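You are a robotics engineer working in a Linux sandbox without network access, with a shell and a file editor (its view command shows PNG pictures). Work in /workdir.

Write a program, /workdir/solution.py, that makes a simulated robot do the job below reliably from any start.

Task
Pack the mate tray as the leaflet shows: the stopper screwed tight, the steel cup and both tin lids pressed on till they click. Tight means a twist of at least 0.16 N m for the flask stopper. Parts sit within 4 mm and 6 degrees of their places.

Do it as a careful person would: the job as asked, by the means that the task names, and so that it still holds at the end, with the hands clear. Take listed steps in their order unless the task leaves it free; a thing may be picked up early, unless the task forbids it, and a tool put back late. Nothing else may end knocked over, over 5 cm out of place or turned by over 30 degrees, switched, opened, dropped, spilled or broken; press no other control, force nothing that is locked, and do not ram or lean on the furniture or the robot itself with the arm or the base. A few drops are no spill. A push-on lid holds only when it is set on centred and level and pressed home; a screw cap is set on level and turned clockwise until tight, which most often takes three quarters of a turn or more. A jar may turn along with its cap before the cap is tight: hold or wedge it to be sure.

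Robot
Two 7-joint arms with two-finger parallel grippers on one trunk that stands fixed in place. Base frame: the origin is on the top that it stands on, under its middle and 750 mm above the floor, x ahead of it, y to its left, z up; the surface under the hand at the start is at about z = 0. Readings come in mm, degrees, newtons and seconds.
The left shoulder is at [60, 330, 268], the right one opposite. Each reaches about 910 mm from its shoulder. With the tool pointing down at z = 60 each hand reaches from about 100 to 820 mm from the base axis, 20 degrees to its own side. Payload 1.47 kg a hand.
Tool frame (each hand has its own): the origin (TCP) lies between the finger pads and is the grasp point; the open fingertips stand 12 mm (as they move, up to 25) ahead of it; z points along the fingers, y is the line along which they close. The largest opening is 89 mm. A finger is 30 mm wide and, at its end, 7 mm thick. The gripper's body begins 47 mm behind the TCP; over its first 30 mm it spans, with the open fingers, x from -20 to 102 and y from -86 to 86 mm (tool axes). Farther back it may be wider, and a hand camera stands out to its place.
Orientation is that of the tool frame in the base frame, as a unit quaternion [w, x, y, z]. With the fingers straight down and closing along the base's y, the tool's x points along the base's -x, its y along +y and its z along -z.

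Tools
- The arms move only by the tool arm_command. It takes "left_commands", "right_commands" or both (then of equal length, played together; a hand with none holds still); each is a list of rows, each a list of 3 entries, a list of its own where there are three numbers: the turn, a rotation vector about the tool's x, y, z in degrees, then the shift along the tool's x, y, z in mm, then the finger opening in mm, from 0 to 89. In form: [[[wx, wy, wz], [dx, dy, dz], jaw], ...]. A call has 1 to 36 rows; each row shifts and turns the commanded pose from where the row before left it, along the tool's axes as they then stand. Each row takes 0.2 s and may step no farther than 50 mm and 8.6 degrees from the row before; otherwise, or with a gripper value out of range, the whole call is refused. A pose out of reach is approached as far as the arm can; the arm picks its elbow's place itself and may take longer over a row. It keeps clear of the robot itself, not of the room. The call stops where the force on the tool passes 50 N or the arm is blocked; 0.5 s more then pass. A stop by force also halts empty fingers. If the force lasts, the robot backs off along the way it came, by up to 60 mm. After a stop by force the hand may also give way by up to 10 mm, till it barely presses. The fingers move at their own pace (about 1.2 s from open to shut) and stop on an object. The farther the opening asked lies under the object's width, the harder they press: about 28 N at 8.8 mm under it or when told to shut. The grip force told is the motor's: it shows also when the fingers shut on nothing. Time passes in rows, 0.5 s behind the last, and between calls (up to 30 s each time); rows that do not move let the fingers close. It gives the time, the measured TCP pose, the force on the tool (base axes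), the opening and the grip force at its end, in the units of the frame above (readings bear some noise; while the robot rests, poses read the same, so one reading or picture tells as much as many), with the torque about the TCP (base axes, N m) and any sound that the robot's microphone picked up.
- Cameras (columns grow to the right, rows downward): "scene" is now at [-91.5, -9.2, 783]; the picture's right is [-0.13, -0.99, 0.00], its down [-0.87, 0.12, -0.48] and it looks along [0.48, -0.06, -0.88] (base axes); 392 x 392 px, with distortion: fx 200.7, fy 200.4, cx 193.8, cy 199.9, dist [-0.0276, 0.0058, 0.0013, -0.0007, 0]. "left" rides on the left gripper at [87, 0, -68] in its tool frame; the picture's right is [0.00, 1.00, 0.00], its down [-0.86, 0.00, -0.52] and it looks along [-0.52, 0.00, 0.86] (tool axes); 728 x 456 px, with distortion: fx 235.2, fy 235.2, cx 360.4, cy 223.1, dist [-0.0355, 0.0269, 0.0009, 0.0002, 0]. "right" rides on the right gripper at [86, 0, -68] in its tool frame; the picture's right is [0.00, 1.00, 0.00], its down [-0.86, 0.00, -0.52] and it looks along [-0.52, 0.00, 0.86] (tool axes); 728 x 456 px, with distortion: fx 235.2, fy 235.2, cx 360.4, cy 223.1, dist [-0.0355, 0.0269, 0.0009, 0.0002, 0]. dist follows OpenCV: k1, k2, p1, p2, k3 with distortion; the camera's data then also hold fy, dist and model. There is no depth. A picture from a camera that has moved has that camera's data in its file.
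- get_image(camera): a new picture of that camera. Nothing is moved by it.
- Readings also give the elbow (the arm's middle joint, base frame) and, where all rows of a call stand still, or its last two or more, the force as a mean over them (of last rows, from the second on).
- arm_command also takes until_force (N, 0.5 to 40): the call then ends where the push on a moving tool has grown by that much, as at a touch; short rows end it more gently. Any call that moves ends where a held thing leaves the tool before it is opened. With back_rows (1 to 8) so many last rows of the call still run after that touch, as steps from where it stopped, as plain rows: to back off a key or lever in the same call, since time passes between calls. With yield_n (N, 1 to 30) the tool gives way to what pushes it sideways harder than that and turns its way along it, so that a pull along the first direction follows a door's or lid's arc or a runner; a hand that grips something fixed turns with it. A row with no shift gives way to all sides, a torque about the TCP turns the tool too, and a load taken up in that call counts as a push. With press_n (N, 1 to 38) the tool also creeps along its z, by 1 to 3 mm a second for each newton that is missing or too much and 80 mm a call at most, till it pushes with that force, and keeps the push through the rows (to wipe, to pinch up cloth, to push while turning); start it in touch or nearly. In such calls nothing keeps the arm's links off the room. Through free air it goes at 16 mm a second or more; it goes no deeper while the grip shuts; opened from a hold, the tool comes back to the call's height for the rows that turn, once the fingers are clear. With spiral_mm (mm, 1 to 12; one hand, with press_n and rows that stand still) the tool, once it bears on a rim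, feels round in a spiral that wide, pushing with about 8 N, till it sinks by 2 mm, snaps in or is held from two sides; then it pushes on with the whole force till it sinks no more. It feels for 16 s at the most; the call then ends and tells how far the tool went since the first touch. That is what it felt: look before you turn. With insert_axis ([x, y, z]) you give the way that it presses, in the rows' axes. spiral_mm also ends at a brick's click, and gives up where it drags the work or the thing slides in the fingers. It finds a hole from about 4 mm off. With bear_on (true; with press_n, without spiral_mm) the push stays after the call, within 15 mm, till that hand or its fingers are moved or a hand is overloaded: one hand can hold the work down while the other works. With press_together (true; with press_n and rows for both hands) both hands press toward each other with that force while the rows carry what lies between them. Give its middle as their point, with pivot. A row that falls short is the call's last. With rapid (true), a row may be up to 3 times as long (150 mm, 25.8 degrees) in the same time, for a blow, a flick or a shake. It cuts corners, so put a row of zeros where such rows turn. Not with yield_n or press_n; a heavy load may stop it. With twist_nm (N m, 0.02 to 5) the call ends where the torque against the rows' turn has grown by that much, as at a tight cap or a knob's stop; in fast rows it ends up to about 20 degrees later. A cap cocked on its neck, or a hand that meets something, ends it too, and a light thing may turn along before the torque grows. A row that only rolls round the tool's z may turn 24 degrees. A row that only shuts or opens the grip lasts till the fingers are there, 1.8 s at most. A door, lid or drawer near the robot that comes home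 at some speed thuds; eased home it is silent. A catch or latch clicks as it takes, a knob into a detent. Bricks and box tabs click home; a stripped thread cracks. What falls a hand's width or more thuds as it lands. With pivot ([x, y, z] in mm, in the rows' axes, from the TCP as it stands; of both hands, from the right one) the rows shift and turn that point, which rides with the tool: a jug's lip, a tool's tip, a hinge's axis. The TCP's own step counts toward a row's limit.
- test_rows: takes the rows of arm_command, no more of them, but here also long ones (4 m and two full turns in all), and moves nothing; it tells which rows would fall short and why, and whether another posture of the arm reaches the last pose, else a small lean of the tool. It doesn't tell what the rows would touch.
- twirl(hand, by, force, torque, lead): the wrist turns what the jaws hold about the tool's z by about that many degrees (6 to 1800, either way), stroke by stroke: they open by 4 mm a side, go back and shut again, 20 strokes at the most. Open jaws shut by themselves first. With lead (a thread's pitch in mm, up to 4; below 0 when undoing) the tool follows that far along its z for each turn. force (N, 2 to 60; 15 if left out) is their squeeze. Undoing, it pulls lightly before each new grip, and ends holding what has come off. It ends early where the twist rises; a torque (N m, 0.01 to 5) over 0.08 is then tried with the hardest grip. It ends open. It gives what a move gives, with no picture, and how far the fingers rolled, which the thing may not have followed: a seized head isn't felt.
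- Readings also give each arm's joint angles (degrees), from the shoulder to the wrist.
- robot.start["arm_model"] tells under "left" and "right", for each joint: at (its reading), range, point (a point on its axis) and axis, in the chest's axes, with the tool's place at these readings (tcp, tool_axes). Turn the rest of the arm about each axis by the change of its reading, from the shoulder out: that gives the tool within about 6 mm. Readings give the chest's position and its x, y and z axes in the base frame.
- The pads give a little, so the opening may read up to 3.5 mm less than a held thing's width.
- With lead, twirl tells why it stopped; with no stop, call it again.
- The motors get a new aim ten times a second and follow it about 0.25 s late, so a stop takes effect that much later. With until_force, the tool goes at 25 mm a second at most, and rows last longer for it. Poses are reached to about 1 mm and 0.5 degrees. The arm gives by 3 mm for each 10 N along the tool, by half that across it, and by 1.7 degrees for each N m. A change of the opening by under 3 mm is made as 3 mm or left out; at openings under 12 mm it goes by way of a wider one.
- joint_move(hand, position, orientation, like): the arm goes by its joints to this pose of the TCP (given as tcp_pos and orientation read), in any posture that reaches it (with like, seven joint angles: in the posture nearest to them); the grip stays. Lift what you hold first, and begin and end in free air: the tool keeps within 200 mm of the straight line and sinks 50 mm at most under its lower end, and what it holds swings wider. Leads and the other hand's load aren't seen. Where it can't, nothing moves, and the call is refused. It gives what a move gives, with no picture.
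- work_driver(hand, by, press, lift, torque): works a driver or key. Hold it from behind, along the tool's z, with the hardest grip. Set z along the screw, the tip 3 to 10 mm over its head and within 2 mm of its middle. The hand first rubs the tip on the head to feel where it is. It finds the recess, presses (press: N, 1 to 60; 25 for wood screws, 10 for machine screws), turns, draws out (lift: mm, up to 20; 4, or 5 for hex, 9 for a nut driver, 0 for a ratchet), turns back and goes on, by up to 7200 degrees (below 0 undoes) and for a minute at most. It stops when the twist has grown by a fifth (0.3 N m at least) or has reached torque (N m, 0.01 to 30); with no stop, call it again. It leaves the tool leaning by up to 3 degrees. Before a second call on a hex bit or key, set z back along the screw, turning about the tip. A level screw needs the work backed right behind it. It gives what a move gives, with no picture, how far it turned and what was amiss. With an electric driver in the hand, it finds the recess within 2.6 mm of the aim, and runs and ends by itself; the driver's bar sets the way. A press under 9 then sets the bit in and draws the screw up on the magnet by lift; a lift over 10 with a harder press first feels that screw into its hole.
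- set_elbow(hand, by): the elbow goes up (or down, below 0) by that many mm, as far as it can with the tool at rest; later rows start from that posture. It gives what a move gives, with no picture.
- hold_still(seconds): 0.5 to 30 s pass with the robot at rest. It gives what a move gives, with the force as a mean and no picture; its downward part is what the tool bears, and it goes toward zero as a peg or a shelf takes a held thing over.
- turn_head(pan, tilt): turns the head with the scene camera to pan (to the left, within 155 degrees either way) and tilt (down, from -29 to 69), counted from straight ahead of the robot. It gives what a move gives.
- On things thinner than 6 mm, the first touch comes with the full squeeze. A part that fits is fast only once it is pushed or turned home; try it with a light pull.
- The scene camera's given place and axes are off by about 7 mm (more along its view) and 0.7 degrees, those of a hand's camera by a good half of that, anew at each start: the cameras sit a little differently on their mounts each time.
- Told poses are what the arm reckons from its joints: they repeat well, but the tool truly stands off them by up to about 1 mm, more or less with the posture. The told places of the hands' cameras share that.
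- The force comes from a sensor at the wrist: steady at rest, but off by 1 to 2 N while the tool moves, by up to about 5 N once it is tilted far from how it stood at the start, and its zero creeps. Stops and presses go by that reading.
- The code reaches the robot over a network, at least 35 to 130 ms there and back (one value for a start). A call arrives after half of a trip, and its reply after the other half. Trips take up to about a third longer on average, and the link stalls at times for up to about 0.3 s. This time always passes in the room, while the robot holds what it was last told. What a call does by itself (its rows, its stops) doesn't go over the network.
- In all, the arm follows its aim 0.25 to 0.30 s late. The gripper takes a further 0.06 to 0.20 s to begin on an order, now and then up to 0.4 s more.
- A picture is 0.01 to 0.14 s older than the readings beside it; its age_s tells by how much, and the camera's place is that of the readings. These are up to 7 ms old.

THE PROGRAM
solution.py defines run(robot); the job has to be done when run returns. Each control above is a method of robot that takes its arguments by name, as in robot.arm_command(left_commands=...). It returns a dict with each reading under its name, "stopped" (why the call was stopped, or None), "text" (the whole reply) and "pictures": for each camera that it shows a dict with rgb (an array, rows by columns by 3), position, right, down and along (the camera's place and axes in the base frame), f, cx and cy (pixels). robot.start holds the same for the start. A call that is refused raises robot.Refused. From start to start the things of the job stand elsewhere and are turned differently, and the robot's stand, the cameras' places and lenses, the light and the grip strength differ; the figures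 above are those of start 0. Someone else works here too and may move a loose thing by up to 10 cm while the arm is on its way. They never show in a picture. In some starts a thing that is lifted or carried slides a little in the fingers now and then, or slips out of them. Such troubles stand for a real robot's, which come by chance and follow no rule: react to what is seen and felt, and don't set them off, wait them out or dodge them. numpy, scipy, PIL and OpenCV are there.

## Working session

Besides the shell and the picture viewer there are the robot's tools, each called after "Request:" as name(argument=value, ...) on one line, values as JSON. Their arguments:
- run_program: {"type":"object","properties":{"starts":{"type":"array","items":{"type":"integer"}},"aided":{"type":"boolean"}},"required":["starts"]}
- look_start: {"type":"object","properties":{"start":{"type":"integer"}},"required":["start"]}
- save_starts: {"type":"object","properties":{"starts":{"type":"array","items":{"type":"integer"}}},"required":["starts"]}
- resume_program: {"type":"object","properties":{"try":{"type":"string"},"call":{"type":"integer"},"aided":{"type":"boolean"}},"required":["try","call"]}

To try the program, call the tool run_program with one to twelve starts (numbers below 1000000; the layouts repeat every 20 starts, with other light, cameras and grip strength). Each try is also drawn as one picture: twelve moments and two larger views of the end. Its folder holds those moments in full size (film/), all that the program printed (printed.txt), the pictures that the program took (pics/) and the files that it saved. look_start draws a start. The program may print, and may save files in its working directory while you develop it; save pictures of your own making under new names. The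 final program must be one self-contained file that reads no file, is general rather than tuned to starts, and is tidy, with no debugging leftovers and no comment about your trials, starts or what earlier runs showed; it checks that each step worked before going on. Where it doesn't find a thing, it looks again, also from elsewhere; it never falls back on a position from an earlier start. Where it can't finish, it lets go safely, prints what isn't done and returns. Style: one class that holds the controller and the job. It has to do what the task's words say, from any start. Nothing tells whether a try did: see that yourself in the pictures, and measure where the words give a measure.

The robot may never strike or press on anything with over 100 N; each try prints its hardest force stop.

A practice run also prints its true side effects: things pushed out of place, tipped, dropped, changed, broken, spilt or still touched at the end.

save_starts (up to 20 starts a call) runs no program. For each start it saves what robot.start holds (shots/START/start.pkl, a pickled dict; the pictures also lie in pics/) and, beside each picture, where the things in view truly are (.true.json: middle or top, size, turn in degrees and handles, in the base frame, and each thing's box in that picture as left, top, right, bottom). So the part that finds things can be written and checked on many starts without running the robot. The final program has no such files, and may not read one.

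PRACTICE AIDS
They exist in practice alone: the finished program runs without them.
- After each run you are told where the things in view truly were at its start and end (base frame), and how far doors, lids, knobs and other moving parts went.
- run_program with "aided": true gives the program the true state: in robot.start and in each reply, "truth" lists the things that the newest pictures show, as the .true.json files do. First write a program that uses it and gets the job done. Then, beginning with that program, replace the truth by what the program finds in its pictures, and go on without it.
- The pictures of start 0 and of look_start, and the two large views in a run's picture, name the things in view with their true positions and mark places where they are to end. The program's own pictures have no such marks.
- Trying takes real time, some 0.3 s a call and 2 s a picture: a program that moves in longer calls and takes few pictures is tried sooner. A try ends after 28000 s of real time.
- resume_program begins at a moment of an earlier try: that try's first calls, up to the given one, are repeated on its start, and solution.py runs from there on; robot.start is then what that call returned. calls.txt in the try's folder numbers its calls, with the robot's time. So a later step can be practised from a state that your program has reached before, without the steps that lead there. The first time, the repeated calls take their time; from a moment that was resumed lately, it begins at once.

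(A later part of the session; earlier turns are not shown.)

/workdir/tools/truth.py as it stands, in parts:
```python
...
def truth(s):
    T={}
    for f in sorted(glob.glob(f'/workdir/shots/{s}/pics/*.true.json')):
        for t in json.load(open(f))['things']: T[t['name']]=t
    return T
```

```bash
cd /workdir; ls -R runs/003_start0; head -c 900 runs/003_start0/printed.txt; cat runs/003_start0/calls.txt | cut -c1-200
```

```text
runs/003_start0:
calls.txt
film
film.png
pics
printed.txt
solution.py

runs/003_start0/film:
00_0s.png
01_0s.png
02_6s.png
03_6s.png
04_6s.png
05_6s.png
06_13s.png
07_13s.png
08_13s.png
09_13s.png
10_15s.png
11_15s.png

runs/003_start0/pics:
000_left.json
000_left.png
000_right.json
000_right.png
000_scene.json
000_scene.png
003_right.json
003_right.png
006_right.json
006_right.png
008_right.json
008_right.png
010_right.json
010_right.png
012_right.json
012_right.png
016_right.json
016_right.png
/workdir/runs/003_start0 ['.link', 'solution.py', 'printed.txt', 'pics'] True 3.13.15 (main, Aug  5 2026, 12:25:43) [GCC 15.3.0] 2
['Refused', 'start']
[{"name": "mate tray", "centre": [220.0, -62.0, 22.0], "size": [176.0, 144.0, 44.0], "yaw": -94.0, "tilt": 0, "foot_top_z": [0.0, 44.0]}, {"name": "pale divider", "centre": [168.0, 141.0, 29.0], "size": [132.0, 4.0, 46.0], "yaw": -84.0, "tilt": 0, "foot_top_z": [6.0, 52.0]}, {"name": "blue divider", "centre": [207.0, 145.0, 29.0], "size": [132.0, 4.0, 46.0], "yaw": -84.0, "tilt": 0, "foot_top_z": [6.0, 52.0]}, {"name": "small gourd", "centre": [236.0, 299.0, 38.0], "size": [58.0, 58.0, 76.0], "yaw": 117.0, "tilt": 0, "foot_top_z": [0.0, 76.0]}, {"name": "small yerba tin", "centre": [472.0, -152.0, 44.0], "size": [57.0, 57.0, 88.0], "yaw": 26.0, "tilt": 0, "foot_top_z": [0.0, 88.0]}, {"name": "small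 sugar tin", "centre": [408.0, -495.0, 441 2.8 s arm_command
2 4.1 s arm_command
3 4.2 s get_image
4 5.8 s arm_command
5 5.8 s get_image
6 7.4 s arm_command
7 7.5 s get_image
8 8.8 s arm_command
9 8.9 s get_image
10 10.7 s arm_command
11 10.8 s get_image
12 13.0 s arm_command
13 14.8 s arm_command
14 14.8 s get_image
```

View /workdir/runs/003_start0/film.png

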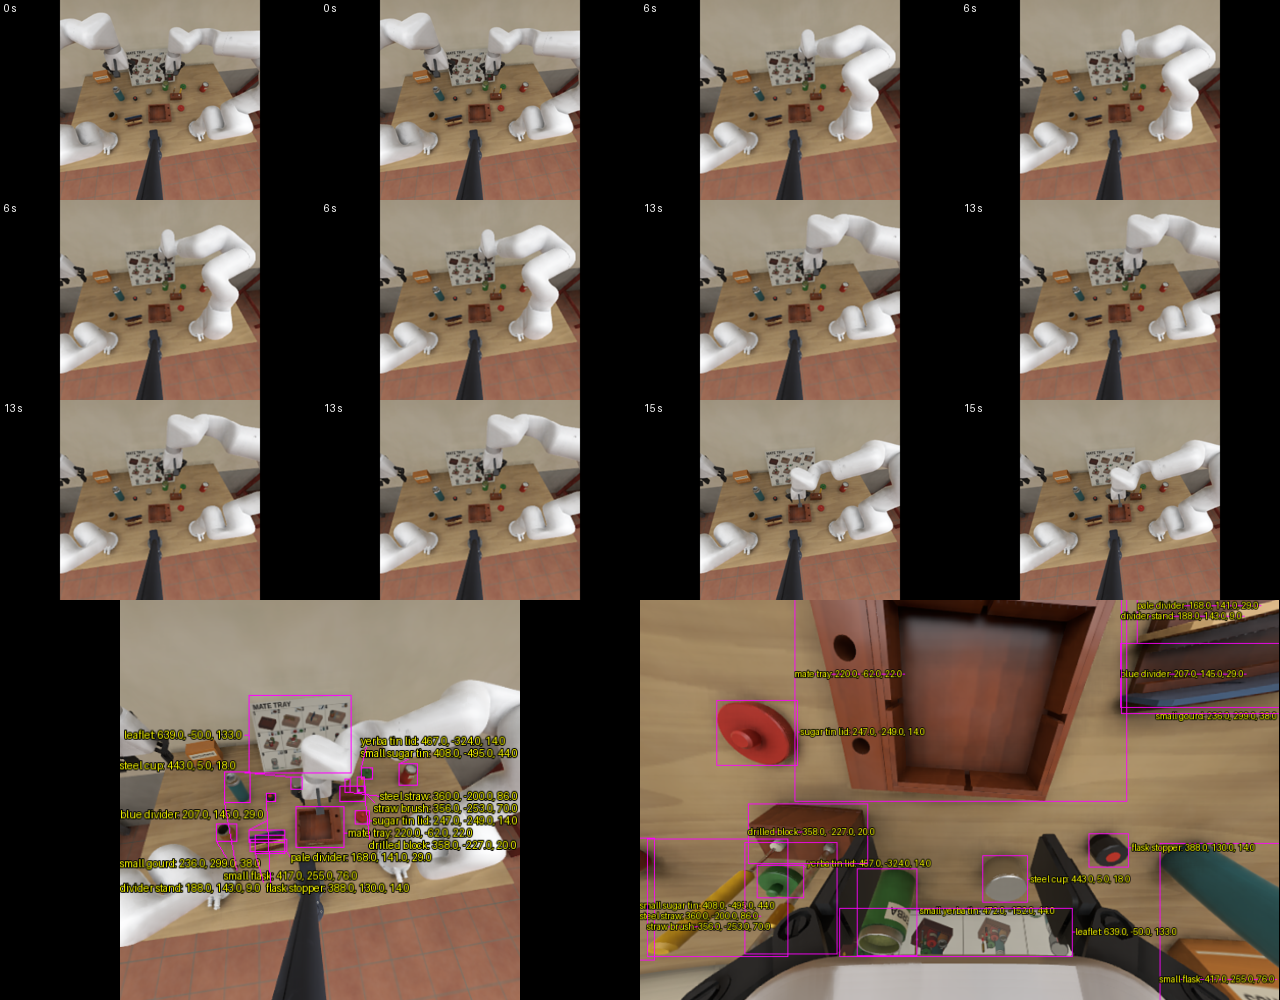

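```bash
cd /workdir; python3 -c "
import cv2,numpy as np
for n in ['003','006','008','010','012']:
    im=cv2.imread(f'runs/003_start0/pics/{n}_right.png')[::-1,::-1]
    cv2.imwrite(f'v/l{n}.png',cv2.resize(im,None,fx=2.4,fy=2.4,interpolation=cv2.INTER_CUBIC))
"
```

```text
(no output)
```

View /workdir/v/l003.png

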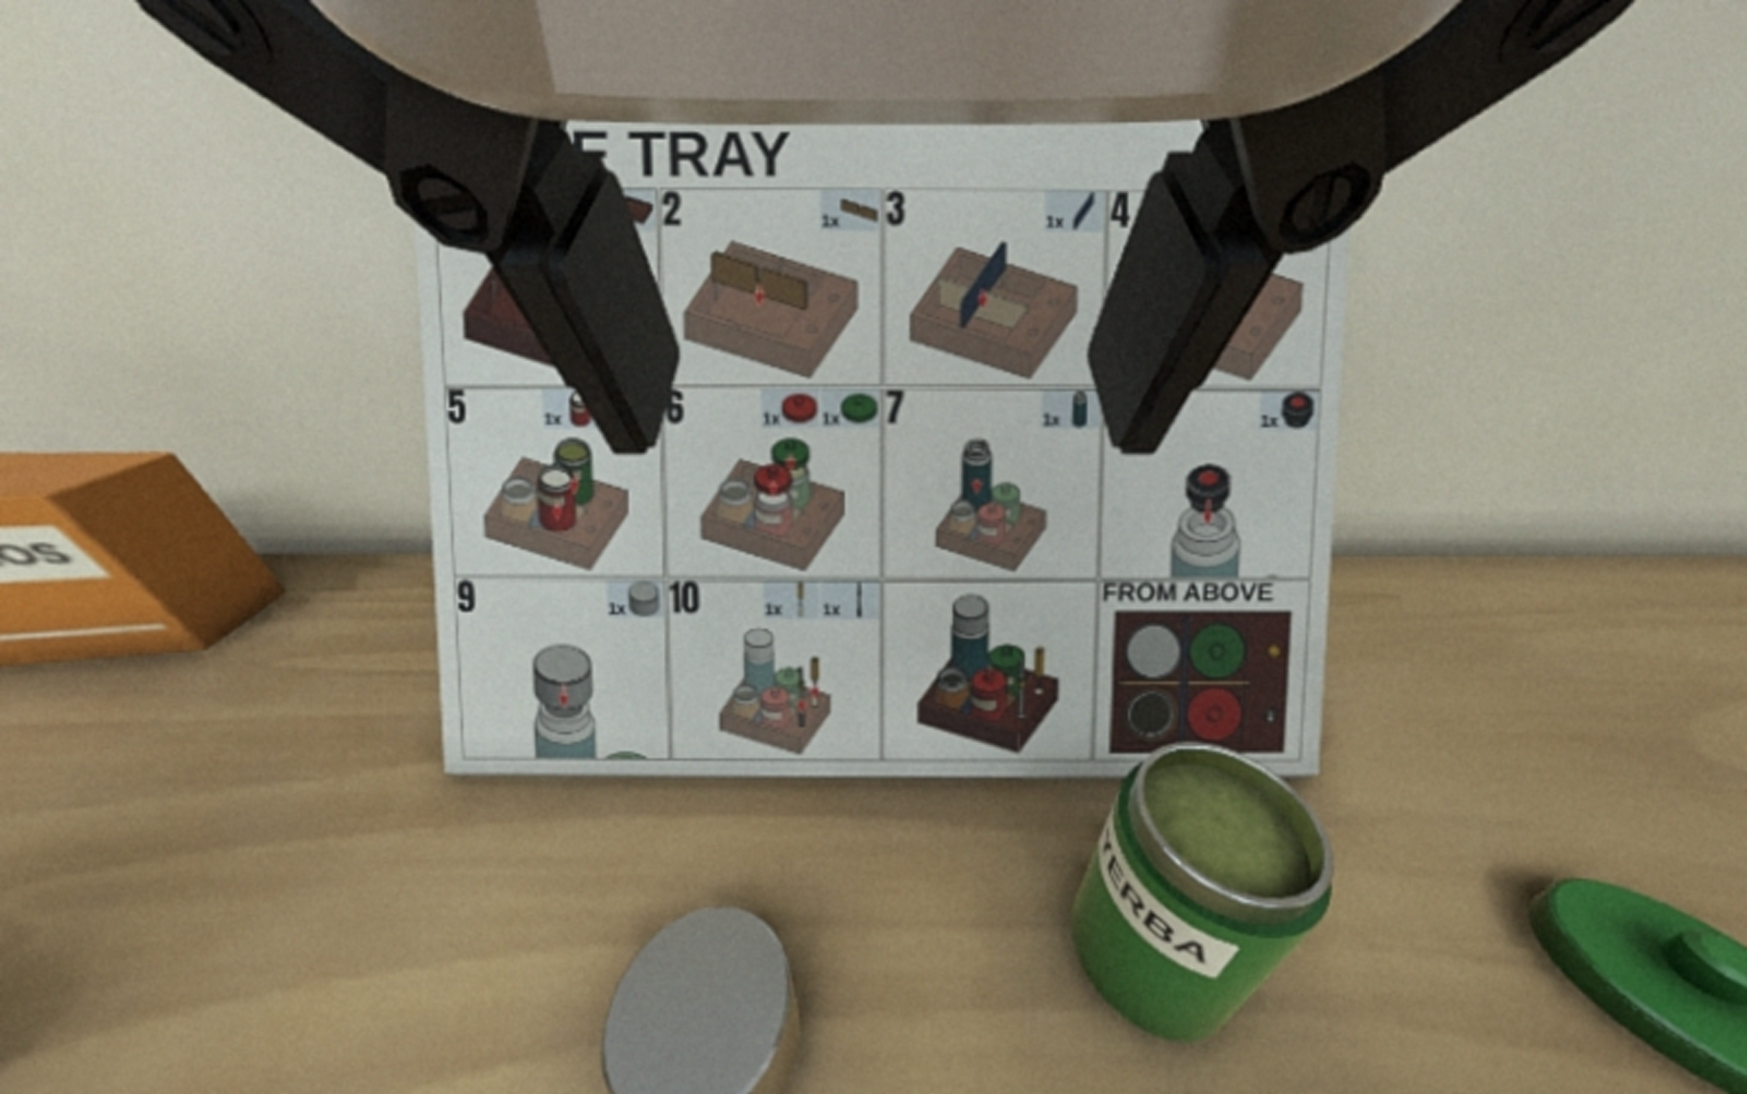

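View /workdir/v/l006.png

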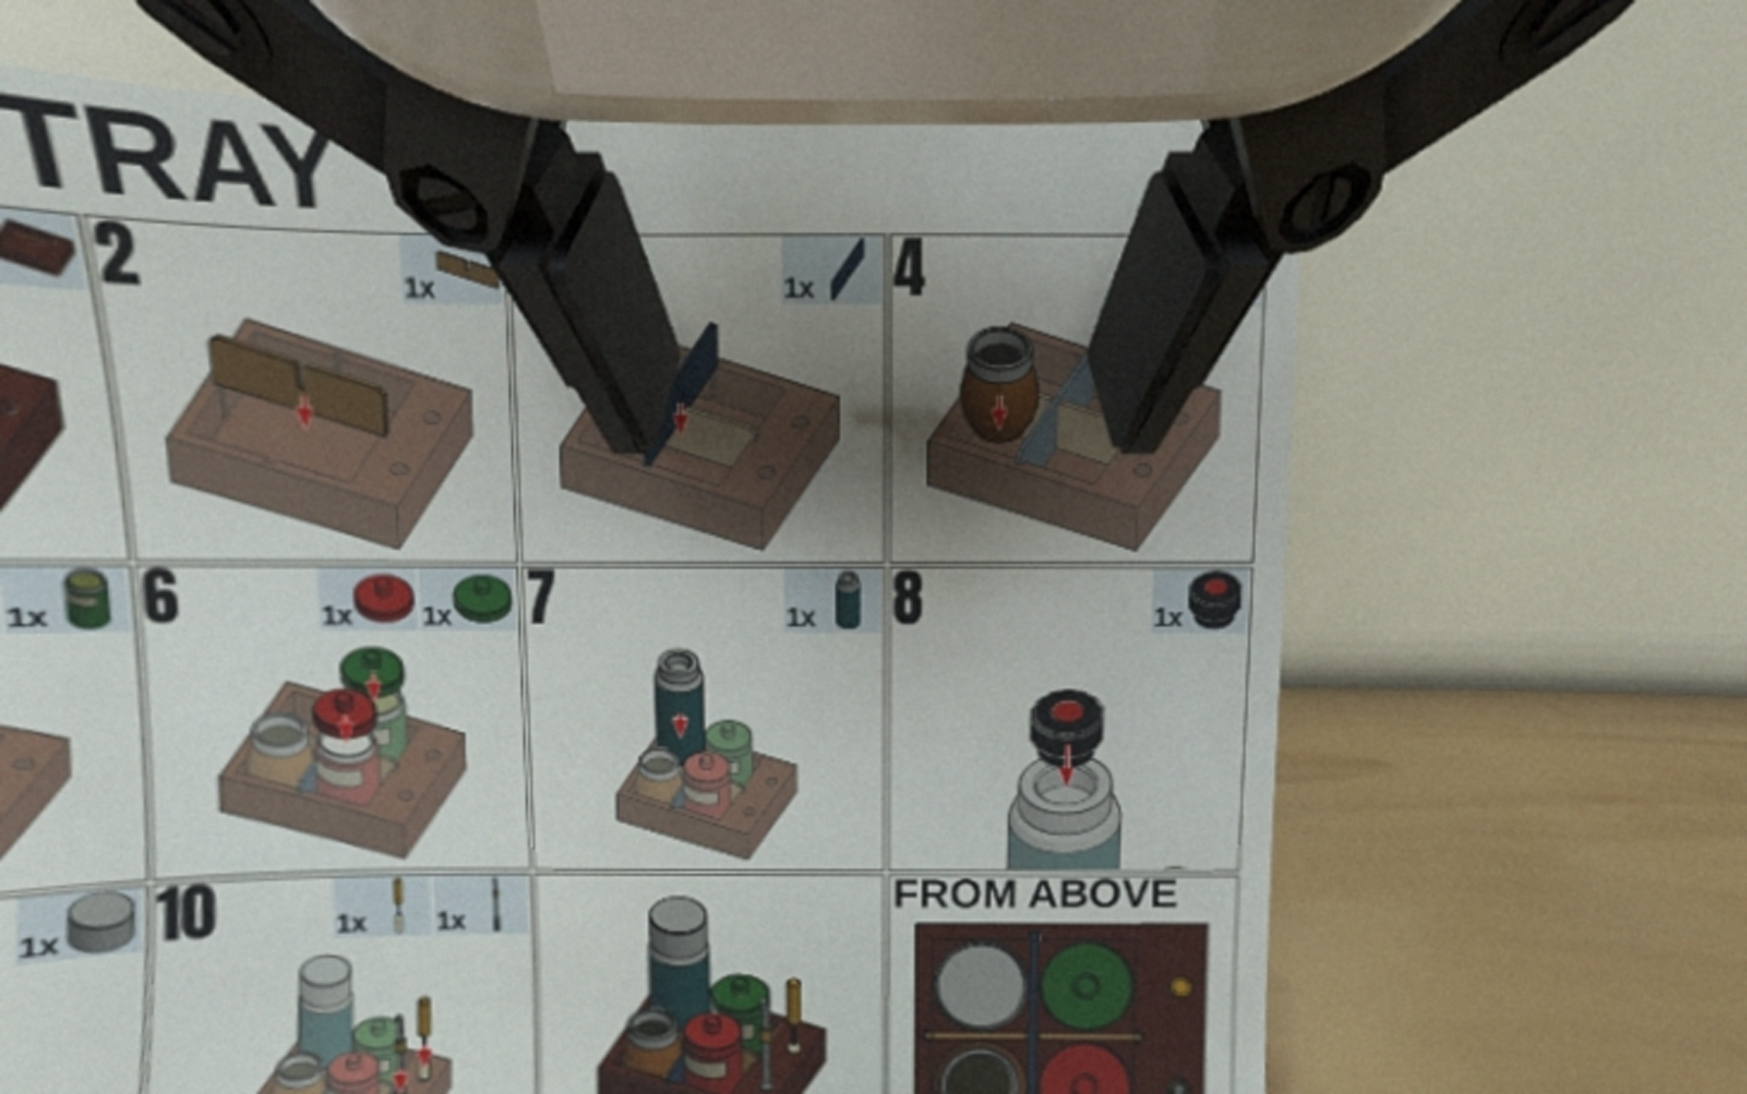

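View /workdir/v/l012.png

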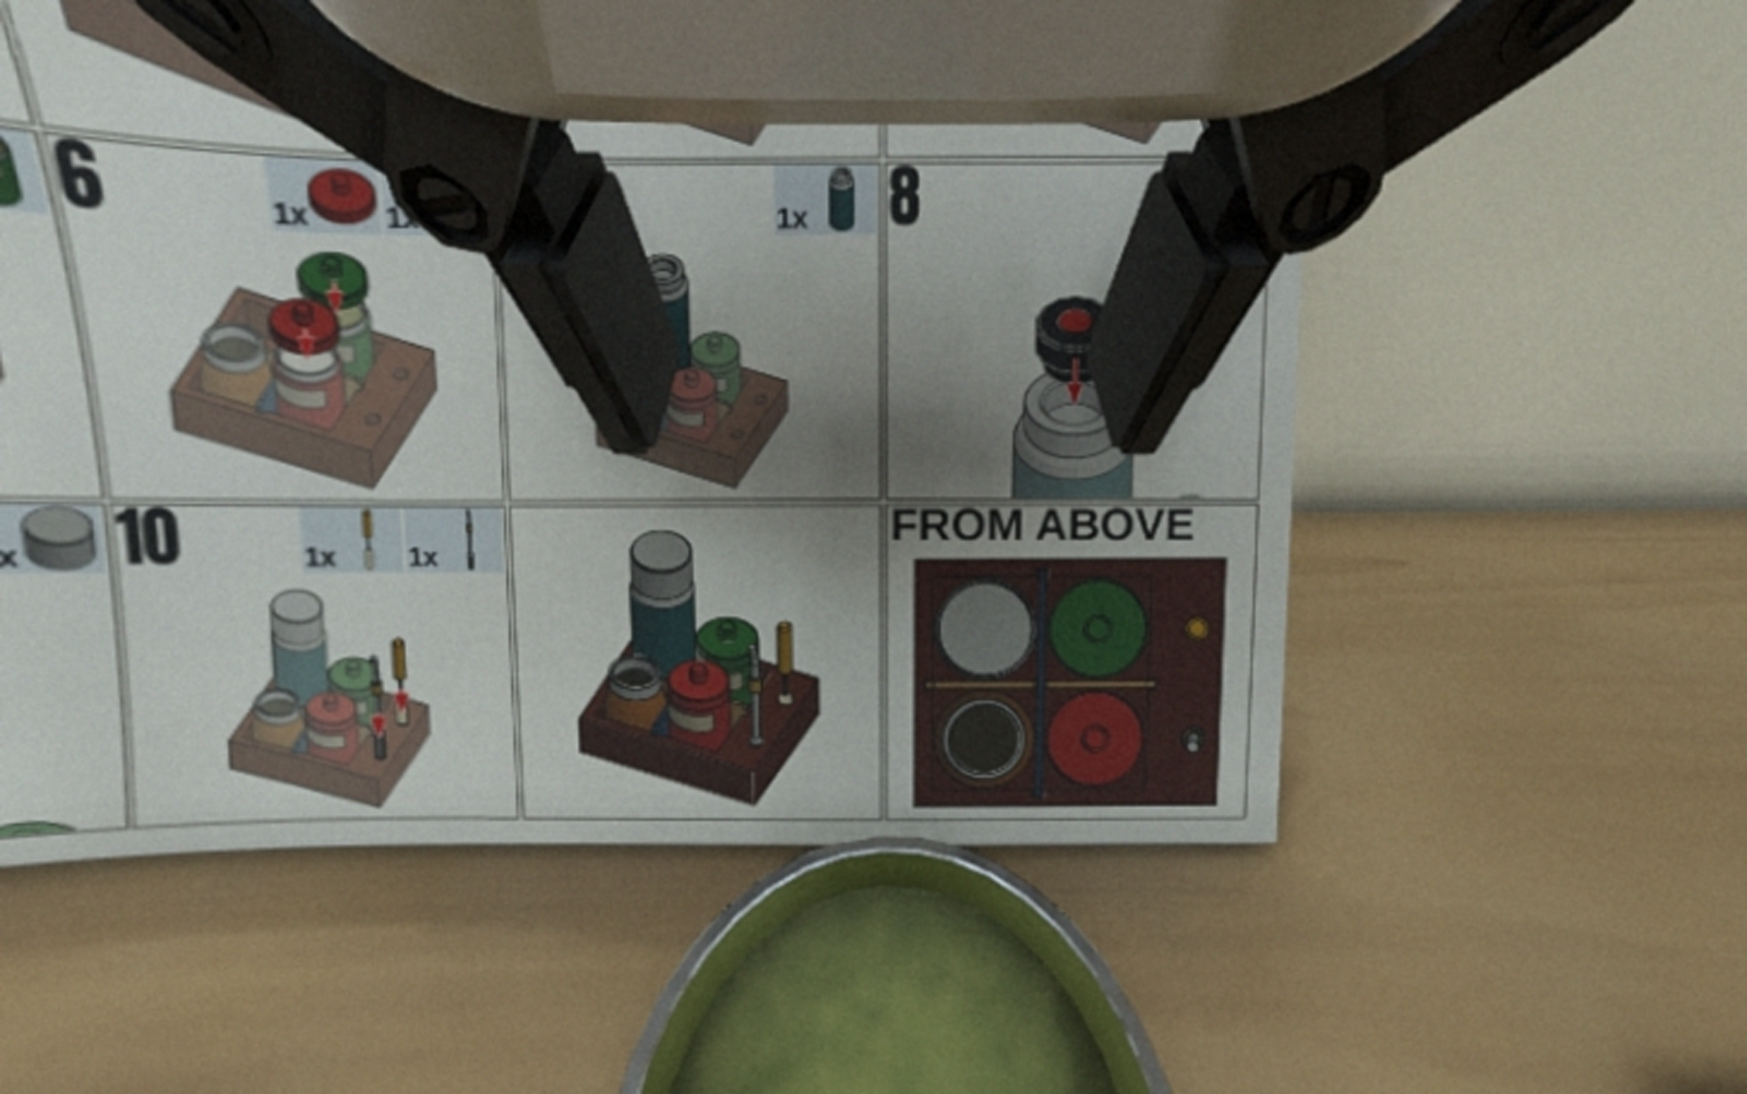

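```bash
cd /workdir; cat > tools/cam.py <<'E'
import numpy as np, json, cv2
def load(png):
    d=json.load(open(png[:-4]+'.json')); d['bgr']=cv2.imread(png); d['rgb']=d['bgr'][:,:,::-1].copy(); return d
def proj(d,P):
    R=np.array([d['right'],d['down'],d['along']]); Q=(np.asarray(P,float)-d['position'])@R.T
    x=Q[...,0]/Q[...,2]; y=Q[...,1]/Q[...,2]; k1,k2,p1,p2,k3=d['dist']; r2=x*x+y*y
    g=1+k1*r2+k2*r2*r2+k3*r2**3
    return np.stack([d['f']*(x*g+2*p1*x*y+p2*(r2+2*x*x))+d['cx'], d['fy']*(y*g+p1*(r2+2*y*y)+2*p2*x*y)+d['cy']],-1)
def warp(d,o,u,v,w,h,interp=cv2.INTER_CUBIC):
    X,Y=np.meshgrid(np.arange(w),np.arange(h)); P=np.array(o)+X[...,None]*np.array(u)+Y[...,None]*np.array(v)
    m=proj(d,P).astype(np.float32); return cv2.remap(d['bgr'],m[...,0],m[...,1],interp)
E
python3 -c "
import sys; sys.path.insert(0,'tools')
from cam import *; from truth import truth
ims=[]
for s in range(20):
    T=truth(s); L=T.get('leaflet') or {'centre':[639,-100,133],'yaw':-90}
    a=np.radians(L['yaw']); u=np.array([np.cos(a),np.sin(a),0]); b=np.array([-np.sin(a),np.cos(a),0])
    up=b*np.sin(np.radians(30))+np.array([0,0,np.cos(np.radians(30))])
    o=np.array([L['centre'][0],L['centre'][1],0])-b*96+up*110+u*0
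    r=[warp(load(f'shots/{s}/pics/000_{c}.png'),o,u*1.0,-up*1.0,225,115) for c in ('right','left')]
    ims.append(np.hstack(r))
    if s<3 or s>17:
      for c in ('left','right','scene'):
        d=load(f'shots/{s}/pics/000_{c}.png'); print(s,c,d['f'],d['cx'],d['cy'],d['dist'],d['bgr'].shape,d['position'])
cv2.imwrite('v/a.png',np.vstack([np.hstack(ims[i*4:i*4+4]) for i in range(5)]))
"
```

```text
0 left 235.2 360.4 223.1 [-0.0355, 0.0269, 0.0009, 0.0002, 0] (456, 728, 3) [281.6, 134.9, 415.1]
0 right 235.2 360.4 223.1 [-0.0355, 0.0269, 0.0009, 0.0002, 0] (456, 728, 3) [341.2, -176.4, 318.2]
0 scene 200.7 193.8 199.9 [-0.0276, 0.0058, 0.0013, -0.0007, 0] (392, 392, 3) [-91.5, -9.2, 783.0]
1 left 235.2 360.4 223.1 [-0.0355, 0.0269, 0.0009, 0.0002, 0] (456, 728, 3) [332.4, 198.2, 342.8]
1 right 235.2 360.4 223.1 [-0.0355, 0.0269, 0.0009, 0.0002, 0] (456, 728, 3) [365.3, -104.4, 348.9]
1 scene 216.1 193.8 199.9 [-0.0276, 0.0058, 0.0013, -0.0007, 0] (392, 392, 3) [-87.1, -10.9, 787.5]
2 left 235.2 360.4 223.1 [-0.0355, 0.0269, 0.0009, 0.0002, 0] (456, 728, 3) [337.6, 183.5, 343.8]
2 right 235.2 360.4 223.1 [-0.0355, 0.0269, 0.0009, 0.0002, 0] (456, 728, 3) [333.4, -194.2, 356.5]
2 scene 211.5 193.8 199.9 [-0.0276, 0.0058, 0.0013, -0.0007, 0] (392, 392, 3) [-90.9, -4.2, 783.0]
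18 left 235.2 360.4 223.1 [-0.0355, 0.0269, 0.0009, 0.0002, 0] (456, 728, 3) [287.5, 116.2, 375.2]
18 right 235.2 360.4 223.1 [-0.0355, 0.0269, 0.0009, 0.0002, 0] (456, 728, 3) [257.9, -185.9, 425.0]
18 scene 182.9 193.8 199.9 [-0.0276, 0.0058, 0.0013, -0.0007, 0] (392, 392, 3) [-91.1, -12.3, 783.7]
19 left 235.2 360.4 223.1 [-0.0355, 0.0269, 0.0009, 0.0002, 0] (456, 728, 3) [278.5, 284.5, 406.3]
19 right 235.2 360.4 223.1 [-0.0355, 0.0269, 0.0009, 0.0002, 0] (456, 728, 3) [301.0, -53.8, 358.2]
19 scene 211.0 193.8 199.9 [-0.0276, 0.0058, 0.0013, -0.0007, 0] (392, 392, 3) [-93.4, 8.2, 781.1]
```

View /workdir/v/a.png

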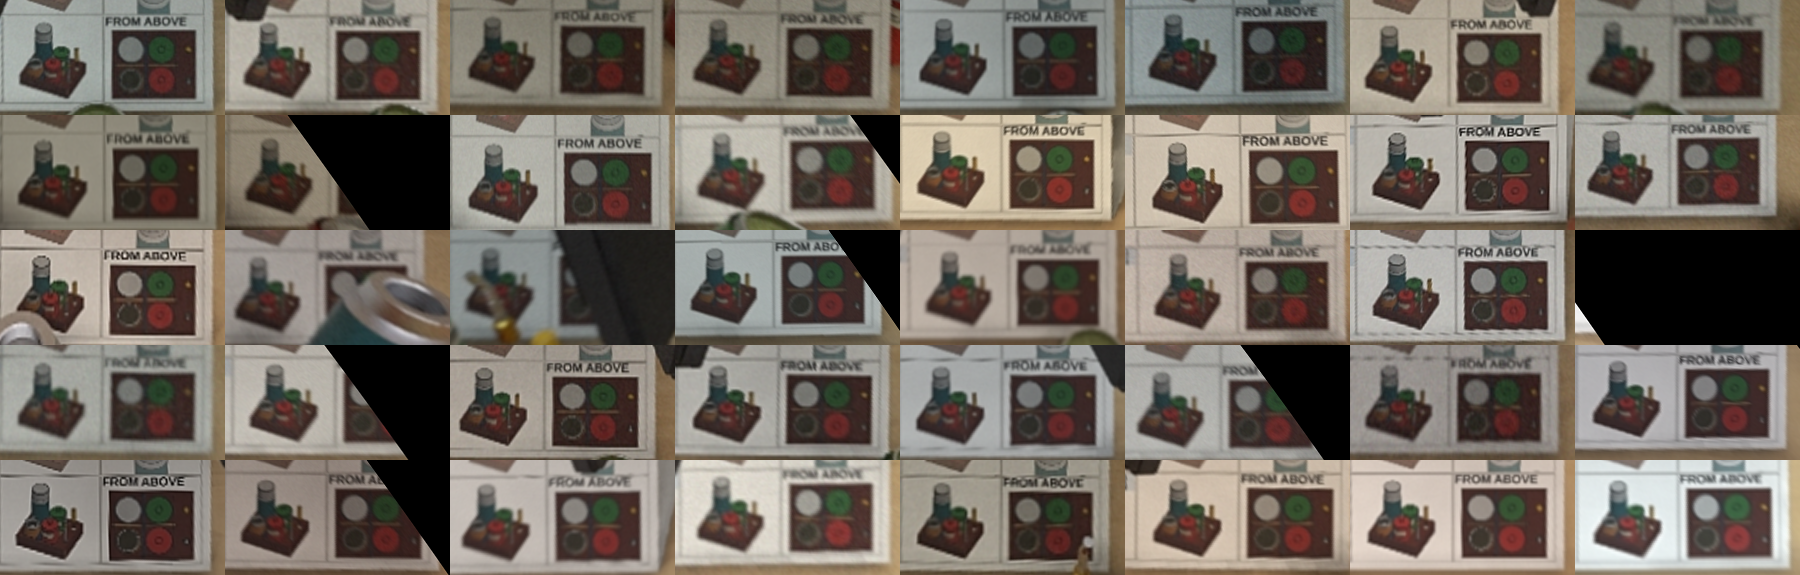

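```bash
cd /workdir; cat > tools/dev.py <<'E'
import numpy as np, os, sys, json, pickle
from scipy.spatial.transform import Rotation as Rot
def q2R(q): return Rot.from_quat([q[1],q[2],q[3],q[0]]).as_matrix()
DOWN=np.array([[-1.,0,0],[0,1,0],[0,0,-1]])
def Rz(a): return Rot.from_euler('z',a,degrees=True).as_matrix()
def Ry(a): return Rot.from_euler('y',a,degrees=True).as_matrix()
class C:
    def __init__(s,robot):
        s.r=robot; s.last=robot.start; s.shots=[]
    def pose(s,h): return np.array(s.last[h+'_tcp_pos'],float), q2R(s.last[h+'_orientation'])
    def rows(s,h,p,R,jaw=89,step=40):
        p0,R0=s.pose(h); p=np.array(p,float)
        w=Rot.from_matrix(R0.T@R).as_rotvec(degrees=True)
        n=int(max(1,np.ceil(np.linalg.norm(p-p0)/step),np.ceil(np.linalg.norm(w)/8)))
        rows=[];Rc=R0
        for i in range(n):
            rows.append([list(w/n),list(Rc.T@(p-p0)/n),jaw]); Rc=Rc@Rot.from_rotvec(w/n,degrees=True).as_matrix()
        return rows
    def go(s,h,p,R,jaw=89,step=40,**kw):
        rows=s.rows(h,p,R,jaw,step)
        for i in range(0,len(rows),36):
            s.last=s.r.arm_command(**{h+'_commands':rows[i:i+36]},**kw)
        e=s.pose(h)[0]-p
        if np.linalg.norm(e)>4 or s.last['stopped']: print(h,'err',np.round(e,1),s.last['stopped'], s.last['time_s'])
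    def snap(s,h,tag=''):
        s.last=s.r.hold_still(seconds=0.5)
        r=s.r.get_image(camera=h); d=dict(r['pictures'][h]); d['tag']=tag; d['hand']=h
        d['tcp']=s.pose(h); d['joints']=s.last[h+'_joint angles']; d['opening']=s.last[h+'_opening']; d['truth']=r.get('truth')
        s.shots.append(d); return d
    def cam(s,h,c,R,tag='',jaw=89):
        s.go(h,np.array(c)-R@np.array([86.5,0,-68]),R,jaw)
        return s.snap(h,tag)
    def save(s): pickle.dump(s.shots,open('shots.pkl','wb'))
E
cat > solution.py <<'E'
import sys,time; sys.path.insert(0,'/workdir/tools')
from dev import *
def run(robot):
    c=C(robot); t0=time.time()
    T={t['name']:t for t in robot.start['truth']}
    def view(h,name,yaw,tilt,d,z,off=(0,0)):
        R=Rz(yaw)@Ry(tilt)@DOWN
        al=R@np.array([-.52,0,.86]); p=np.array(T[name]['centre']); p[2]=z; p[:2]+=off
        tcp=p-al*d-R@np.array([86.5,0,-68])
        p0,R0=c.pose(h)
        if name!=view.last:
            c.go(h,[p0[0],p0[1],max(p0[2],230)],R0); c.go(h,[tcp[0],tcp[1],max(tcp[2],230)],R)
        view.last=name
        c.cam(h,p-al*d,R,name)
    view.last=None
    c.go('left',[350,450,350],DOWN)
    for yaw in (-60,0,60,120,170): view('right','mate tray',yaw,10,190,44)
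    view('right','mate tray',90,31,150,44)
    view('right','mate tray',0,31,150,44)
    view('right','mate tray',0,0,130,44)
    view('right','mate tray',0,0,250,44)
    for n,z in [('sugar tin lid',14),('yerba tin lid',14),('small sugar tin',88),('steel cup',30)]:
        view('right',n,0,25,130,z); view('right',n,0,-10,170,z); view('right',n,60,0,130,z)
    for yaw in (0,60,-50): view('right','drilled block',yaw,0,200,130)
    view('right','drilled block',0,-25,260,110)
    c.go('right',[350,-400,330],DOWN)
    for n,z in [('divider stand',40),('small gourd',70),('flask stopper',20),('small flask',150)]:
        view('left',n,0,25,130,z); view('left',n,0,-10,170,z); view('left',n,-60,0,140,z)
    c.save(); print('real',time.time()-t0, c.last['time_s'])
    print(robot.test_rows(left_commands=[[[0,0,0],[0,0,10],89],[[0,0,100],[-900,0,10],89]]))
E
```

```text
(no output)
```

Request:
run_program(starts=[0], aided=true)

```text
start 0: the program ran to its end; ended at 151 s after 134 calls; force stops 0; side effects: none; picture: runs/004_start0/film.png
truly, at the start (base frame, mm): mate tray middle [220.0, -62.0, 22.0], turned -94.0 degrees; pale divider middle [168.0, 141.0, 29.0], turned -84.0 degrees; blue divider middle [207.0, 145.0, 29.0], turned -84.0 degrees; small gourd middle [236.0, 299.0, 38.0], turned 117.0 degrees; small yerba tin middle [472.0, -152.0, 44.0], turned 26.0 degrees; small sugar tin middle [408.0, -495.0, 44.0], turned -64.0 degrees; small flask middle [417.0, 255.0, 76.0], turned 68.0 degrees; steel straw middle [360.0, -200.0, 86.0], turned -95.0 degrees; straw brush middle [356.0, -253.0, 70.0], turned -95.0 degrees; yerba tin lid middle [467.0, -324.0, 14.0], turned -89.0 degrees; sugar tin lid middle [247.0, -249.0,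 14.0], turned -30.0 degrees; flask stopper middle [388.0, 130.0, 14.0], turned 39.0 degrees; steel cup middle [443.0, 5.0, 18.0], turned -22.0 degrees; drilled block middle [358.0, -227.0, 20.0], turned -95.0 degrees; leaflet middle [639.0, -50.0, 133.0], turned -90.0 degrees; divider stand middle [188.0, 143.0, 9.0], turned -84.0 degrees
truly, at the end (base frame, mm): mate tray middle [220.0, -62.0, 22.0], turned -94.0 degrees; pale divider middle [168.0, 141.0, 29.0], turned -84.0 degrees; blue divider middle [207.0, 145.0, 29.0], turned -84.0 degrees; small gourd middle [236.0, 299.0, 38.0], turned 117.0 degrees; small yerba tin middle [472.0, -152.0, 44.0], turned 26.0 degrees; small sugar tin middle [408.0, -495.0, 44.0], turned -64.0 degrees; small flask middle [417.0, 255.0, 76.0], turned 68.0 degrees; steel straw middle [358.0, -88.0, 86.0], turned -102.0 degrees; straw brush middle [344.0, -137.0, 70.0], turned -121.0 degrees; yerba tin lid middle [467.0, -324.0, 14.0], turned -89.0 degrees; sugar tin lid middle [247.0, -249.0, 14.0], turned -30.0 degrees; flask stopper middle [388.0, 130.0, 14.0], turned 39.0 degrees; steel cup middle [443.0, 5.0, 18.0], turned -22.0 degrees; divider stand middle [188.0, 143.0, 9.0], turned -84.0 degrees; cracker box middle [655.0, 430.0, 53.0], turned -83.0 degrees; leaflet middle [639.0, -50.0, 133.0], turned -90.0 degrees
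4.0 mm and 88.0 degrees; no clear posture reaches the last pose from here)', 'left hand would fall short': 'row 2 (row 2: joint 7 at its end (1 is at the shoulder); short by 794.0 mm and 88.0 degrees; no clear posture reaches the last pose from here)', 'truth': [{'name': 'mate tray', 'centre': [220.0, -62.0, 22.0], 'size': [176.0, 144.0, 44.0], 'yaw': -94.0, 'tilt': 0, 'foot_top_z': [0.0, 44.0]}, {'name': 'pale divider', 'centre': [168.0, 141.0, 29.0], 'size': [132.0, 4.0, 46.0], 'yaw': -84.0, 'tilt': 0, 'foot_top_z': [6.0, 52.0]}, {'name': 'blue divider', 'centre': [207.0, 145.0, 29.0], 'size': [132.0, 4.0, 46.0], 'yaw': -84.0, 'tilt': 0, 'foot_top_z': [6.0, 52.0]}, {'name': 'small gourd', 'centre': [236.0, 299.0, 38.0], 'size': [58.0, 58.0, 76.0], 'yaw': 117.0, 'tilt': 0, 'foot_top_z': [0.0, 76.0]}, {'name': 'small yerba tin', 'centre': [472.0, -152.0, 44.0], 'size': [57.0, 57.0, 88.0], 'yaw': 26.0, 'tilt': 0, 'foot_top_z': [0.0, 88.0]}, {'name': 'small sugar tin', 'centre': [408.0, -495.0, 44.0], 'size': [57.0, 57.0, 88.0], 'yaw': -64.0, 'tilt': 0, 'foot_top_z': [0.0, 88.0]}, {'name': 'small flask', 'centre': [417.0, 255.0, 76.0], 'size': [58.0, 58.0, 152.0], 'yaw': 68.0, 'tilt': 0, 'foot_top_z': [0.0, 152.0]}, {'name': 'steel straw', 'centre': [358.0, -88.0, 86.0], 'size': [12.0, 14.0, 159.0], 'yaw': -102.0, 'tilt': 0, 'foot_top_z': [6.0, 165.0]}, {'name': 'straw brush', 'centre': [344.0, -137.0, 70.0], 'size': [13.0, 13.0, 128.0], 'yaw': -121.0, 'tilt': 3, 'foot_top_z': [6.0, 135.0]}, {'name': 'yerba tin lid', 'centre': [467.0, -324.0, 14.0], 'size': [57.0, 57.0, 27.0], 'yaw': -89.0, 'tilt': 0, 'foot_top_z': [0.0, 27.0]}, {'name': 'sugar tin lid', 'centre': [247.0, -249.0, 14.0], 'size': [57.0, 57.0, 27.0], 'yaw': -30.0, 'tilt': 0, 'foot_top_z': [0.0, 27.0]}, {'name':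 'flask stopper', 'centre': [388.0, 130.0, 14.0], 'size': [38.0, 38.0, 28.0], 'yaw': 39.0, 'tilt': 0, 'foot_top_z': [0.0, 28.0]}, {'name': 'steel cup', 'centre': [443.0, 5.0, 18.0], 'size': [55.0, 55.0, 35.0], 'yaw': -22.0, 'tilt': 0, 'foot_top_z': [0.0, 35.0]}, {'name': 'divider stand', 'centre': [188.0, 143.0, 9.0], 'size': [110.0, 68.0, 17.0], 'yaw': -84.0, 'tilt': 0, 'foot_top_z': [0.0, 17.0]}, {'name': 'cracker box', 'centre': [655.0, 430.0, 53.0], 'size': [130.0, 60.0, 105.0], 'yaw': -83.0, 'tilt': 0, 'foot_top_z': [0.0, 105.0]}, {'name': 'leaflet', 'centre': [639.0, -50.0, 133.0], 'size': [420.0, 193.0, 265.0], 'yaw': -90.0, 'tilt': 0, 'foot_top_z': [0.0, 265.0]}], 'pictures': {}}
```

```bash
cd /workdir; cut -c1-500 runs/004_start0/printed.txt; cat > tools/mont.py <<'E'
import cv2,numpy as np
def mont(ims,cols,name,scale=1):
    h=max(i.shape[0] for i in ims); w=max(i.shape[1] for i in ims)
    out=np.zeros((h*((len(ims)+cols-1)//cols),w*cols,3),np.uint8)
    for k,i in enumerate(ims): out[k//cols*h:k//cols*h+i.shape[0],k%cols*w:k%cols*w+i.shape[1]]=i
    if scale!=1: out=cv2.resize(out,None,fx=scale,fy=scale,interpolation=cv2.INTER_AREA if scale<1 else cv2.INTER_CUBIC)
    cv2.imwrite('/workdir/v/'+name+'.png',out)
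def lab(im,t):
    im=np.ascontiguousarray(im); cv2.putText(im,str(t),(4,16),0,.55,(0,255,255),1,cv2.LINE_AA); return im
E
python3 -c "
import sys,pickle; sys.path.insert(0,'tools')
from mont import *
S=pickle.load(open('runs/004_start0/shots.pkl','rb'))
for i,d in enumerate(S):
    t={x['name']:x for x in d['truth']}
    print(i,d['tag'],np.round(d['tcp'][0]),t.get('steel straw',{}).get('centre'),t.get('drilled block',{}).get('centre'),t.get('drilled block',{}).get('yaw'))
mont([lab(d['rgb'][:,:,::-1],i) for i,d in enumerate(S[:9])],3,'a',0.9)
"
```

```text
right err [-3.8 -2.8  5.2] None 56.7
right err [-13.4  -8.2  18.7] None 68.2
left err [ 12.4   0.  -10.8] None 121.7
real 116.92625904083252 150.7
{'stopped': None, 'text': 'left hand would fall short: row 2 (row 2: joint 7 at its end (1 is at the shoulder); short by 794.0 mm and 88.0 degrees; no clear posture reaches the last pose from here)', 'left hand would fall short': 'row 2 (row 2: joint 7 at its end (1 is at the shoulder); short by 794.0 mm and 88.0 degrees; no clear posture reaches the last pose from here)', 'truth': [{'name': 'mate tray', 'centre': [220.0, -62.0, 22.0], 'size': [176.0, 144.0, 44.0], 'yaw': -94.0, 'tilt': 0, 'foot
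0 mate tray [221. -66. 140.] [360.0, -200.0, 86.0] [358.0, -227.0, 20.0] -95.0
1 mate tray [225. -61. 140.] [360.0, -200.0, 86.0] [358.0, -227.0, 20.0] -95.0
2 mate tray [222. -59. 140.] [360.0, -200.0, 86.0] [358.0, -227.0, 20.0] -95.0
3 mate tray [217. -58. 140.] [360.0, -200.0, 86.0] [358.0, -227.0, 20.0] -95.0
4 mate tray [216. -58. 141.] [360.0, -86.0, 86.0] [352.0, -114.0, 20.0] -106.0
5 mate tray [219. -25.  94.] [358.0, -88.0, 86.0] [352.0, -114.0, 20.0] -106.0
6 mate tray [258. -62.  92.] [358.0, -88.0, 86.0] [352.0, -114.0, 20.0] -106.0
7 mate tray [239. -62.  87.] [358.0, -88.0, 86.0] [352.0, -114.0, 20.0] -106.0
8 mate tray [176. -62. 190.] [358.0, -88.0, 86.0] [352.0, -114.0, 20.0] -106.0
9 sugar tin lid [ 283. -250.   46.] [358.0, -88.0, 86.0] [352.0, -114.0, 20.0] -106.0
10 sugar tin lid [ 234. -248.   92.] [358.0, -88.0, 86.0] [352.0, -114.0, 20.0] -106.0
11 sugar tin lid [ 255. -234.   58.] [358.0, -88.0, 86.0] [352.0, -114.0, 20.0] -106.0
12 yerba tin lid [ 503. -324.   45.] [358.0, -88.0, 86.0] [352.0, -114.0, 20.0] -106.0
13 yerba tin lid [ 451. -324.   91.] [358.0, -88.0, 86.0] [352.0, -114.0, 20.0] -106.0
14 yerba tin lid [ 473. -311.   63.] [358.0, -88.0, 86.0] [352.0, -114.0, 20.0] -106.0
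15 small sugar tin [ 443. -496.  120.] [358.0, -88.0, 86.0] [352.0, -114.0, 20.0] -106.0
16 small sugar tin [ 393. -495.  165.] [358.0, -88.0, 86.0] [352.0, -114.0, 20.0] -106.0
17 small sugar tin [ 404. -487.  150.] [358.0, -88.0, 86.0] [352.0, -114.0, 20.0] -106.0
18 steel cup [478.   6.  62.] [358.0, -88.0, 86.0] [352.0, -114.0, 20.0] -106.0
19 steel cup [427.   5. 106.] [358.0, -88.0, 86.0] [352.0, -114.0, 20.0] -106.0
20 steel cup [453.  21.  75.] [358.0, -88.0, 86.0] [352.0, -114.0, 20.0] -106.0
21 drilled block [ 341. -227.  233.] [358.0, -88.0, 86.0] [352.0, -114.0, 20.0] -106.0
22 drilled block [ 349. -242.  234.] [358.0, -88.0, 86.0] [352.0, -114.0, 20.0] -106.0
23 drilled block [ 347. -214.  234.] [358.0, -88.0, 86.0] [352.0, -114.0, 20.0] -106.0
24 drilled block [ 248. -226.  231.] [358.0, -88.0, 86.0] [352.0, -114.0, 20.0] -106.0
25 divider stand [224. 143.  72.] [358.0, -88.0, 86.0] [352.0, -114.0, 20.0] -106.0
26 divider stand [173. 143. 117.] [358.0, -88.0, 86.0] [352.0, -114.0, 20.0] -106.0
27 divider stand [195. 131.  92.] [358.0, -88.0, 86.0] [352.0, -114.0, 20.0] -106.0
28 small gourd [272. 299. 102.] [358.0, -88.0, 86.0] [352.0, -114.0, 20.0] -106.0
29 small gourd [233. 299. 136.] [358.0, -88.0, 86.0] [352.0, -114.0, 20.0] -106.0
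30 small gourd [243. 287. 122.] [358.0, -88.0, 86.0] [352.0, -114.0, 20.0] -106.0
31 flask stopper [423. 129.  52.] [358.0, -88.0, 86.0] [352.0, -114.0, 20.0] -106.0
32 flask stopper [373. 130.  96.] [358.0, -88.0, 86.0] [352.0, -114.0, 20.0] -106.0
33 flask stopper [395. 118.  72.] [358.0, -88.0, 86.0] [352.0, -114.0, 20.0] -106.0
34 small flask [452. 255. 181.] [358.0, -88.0, 86.0] None None
35 small flask [402. 255. 227.] [358.0, -88.0, 86.0] None None
36 small flask [424. 243. 202.] [358.0, -88.0, 86.0] None None
```

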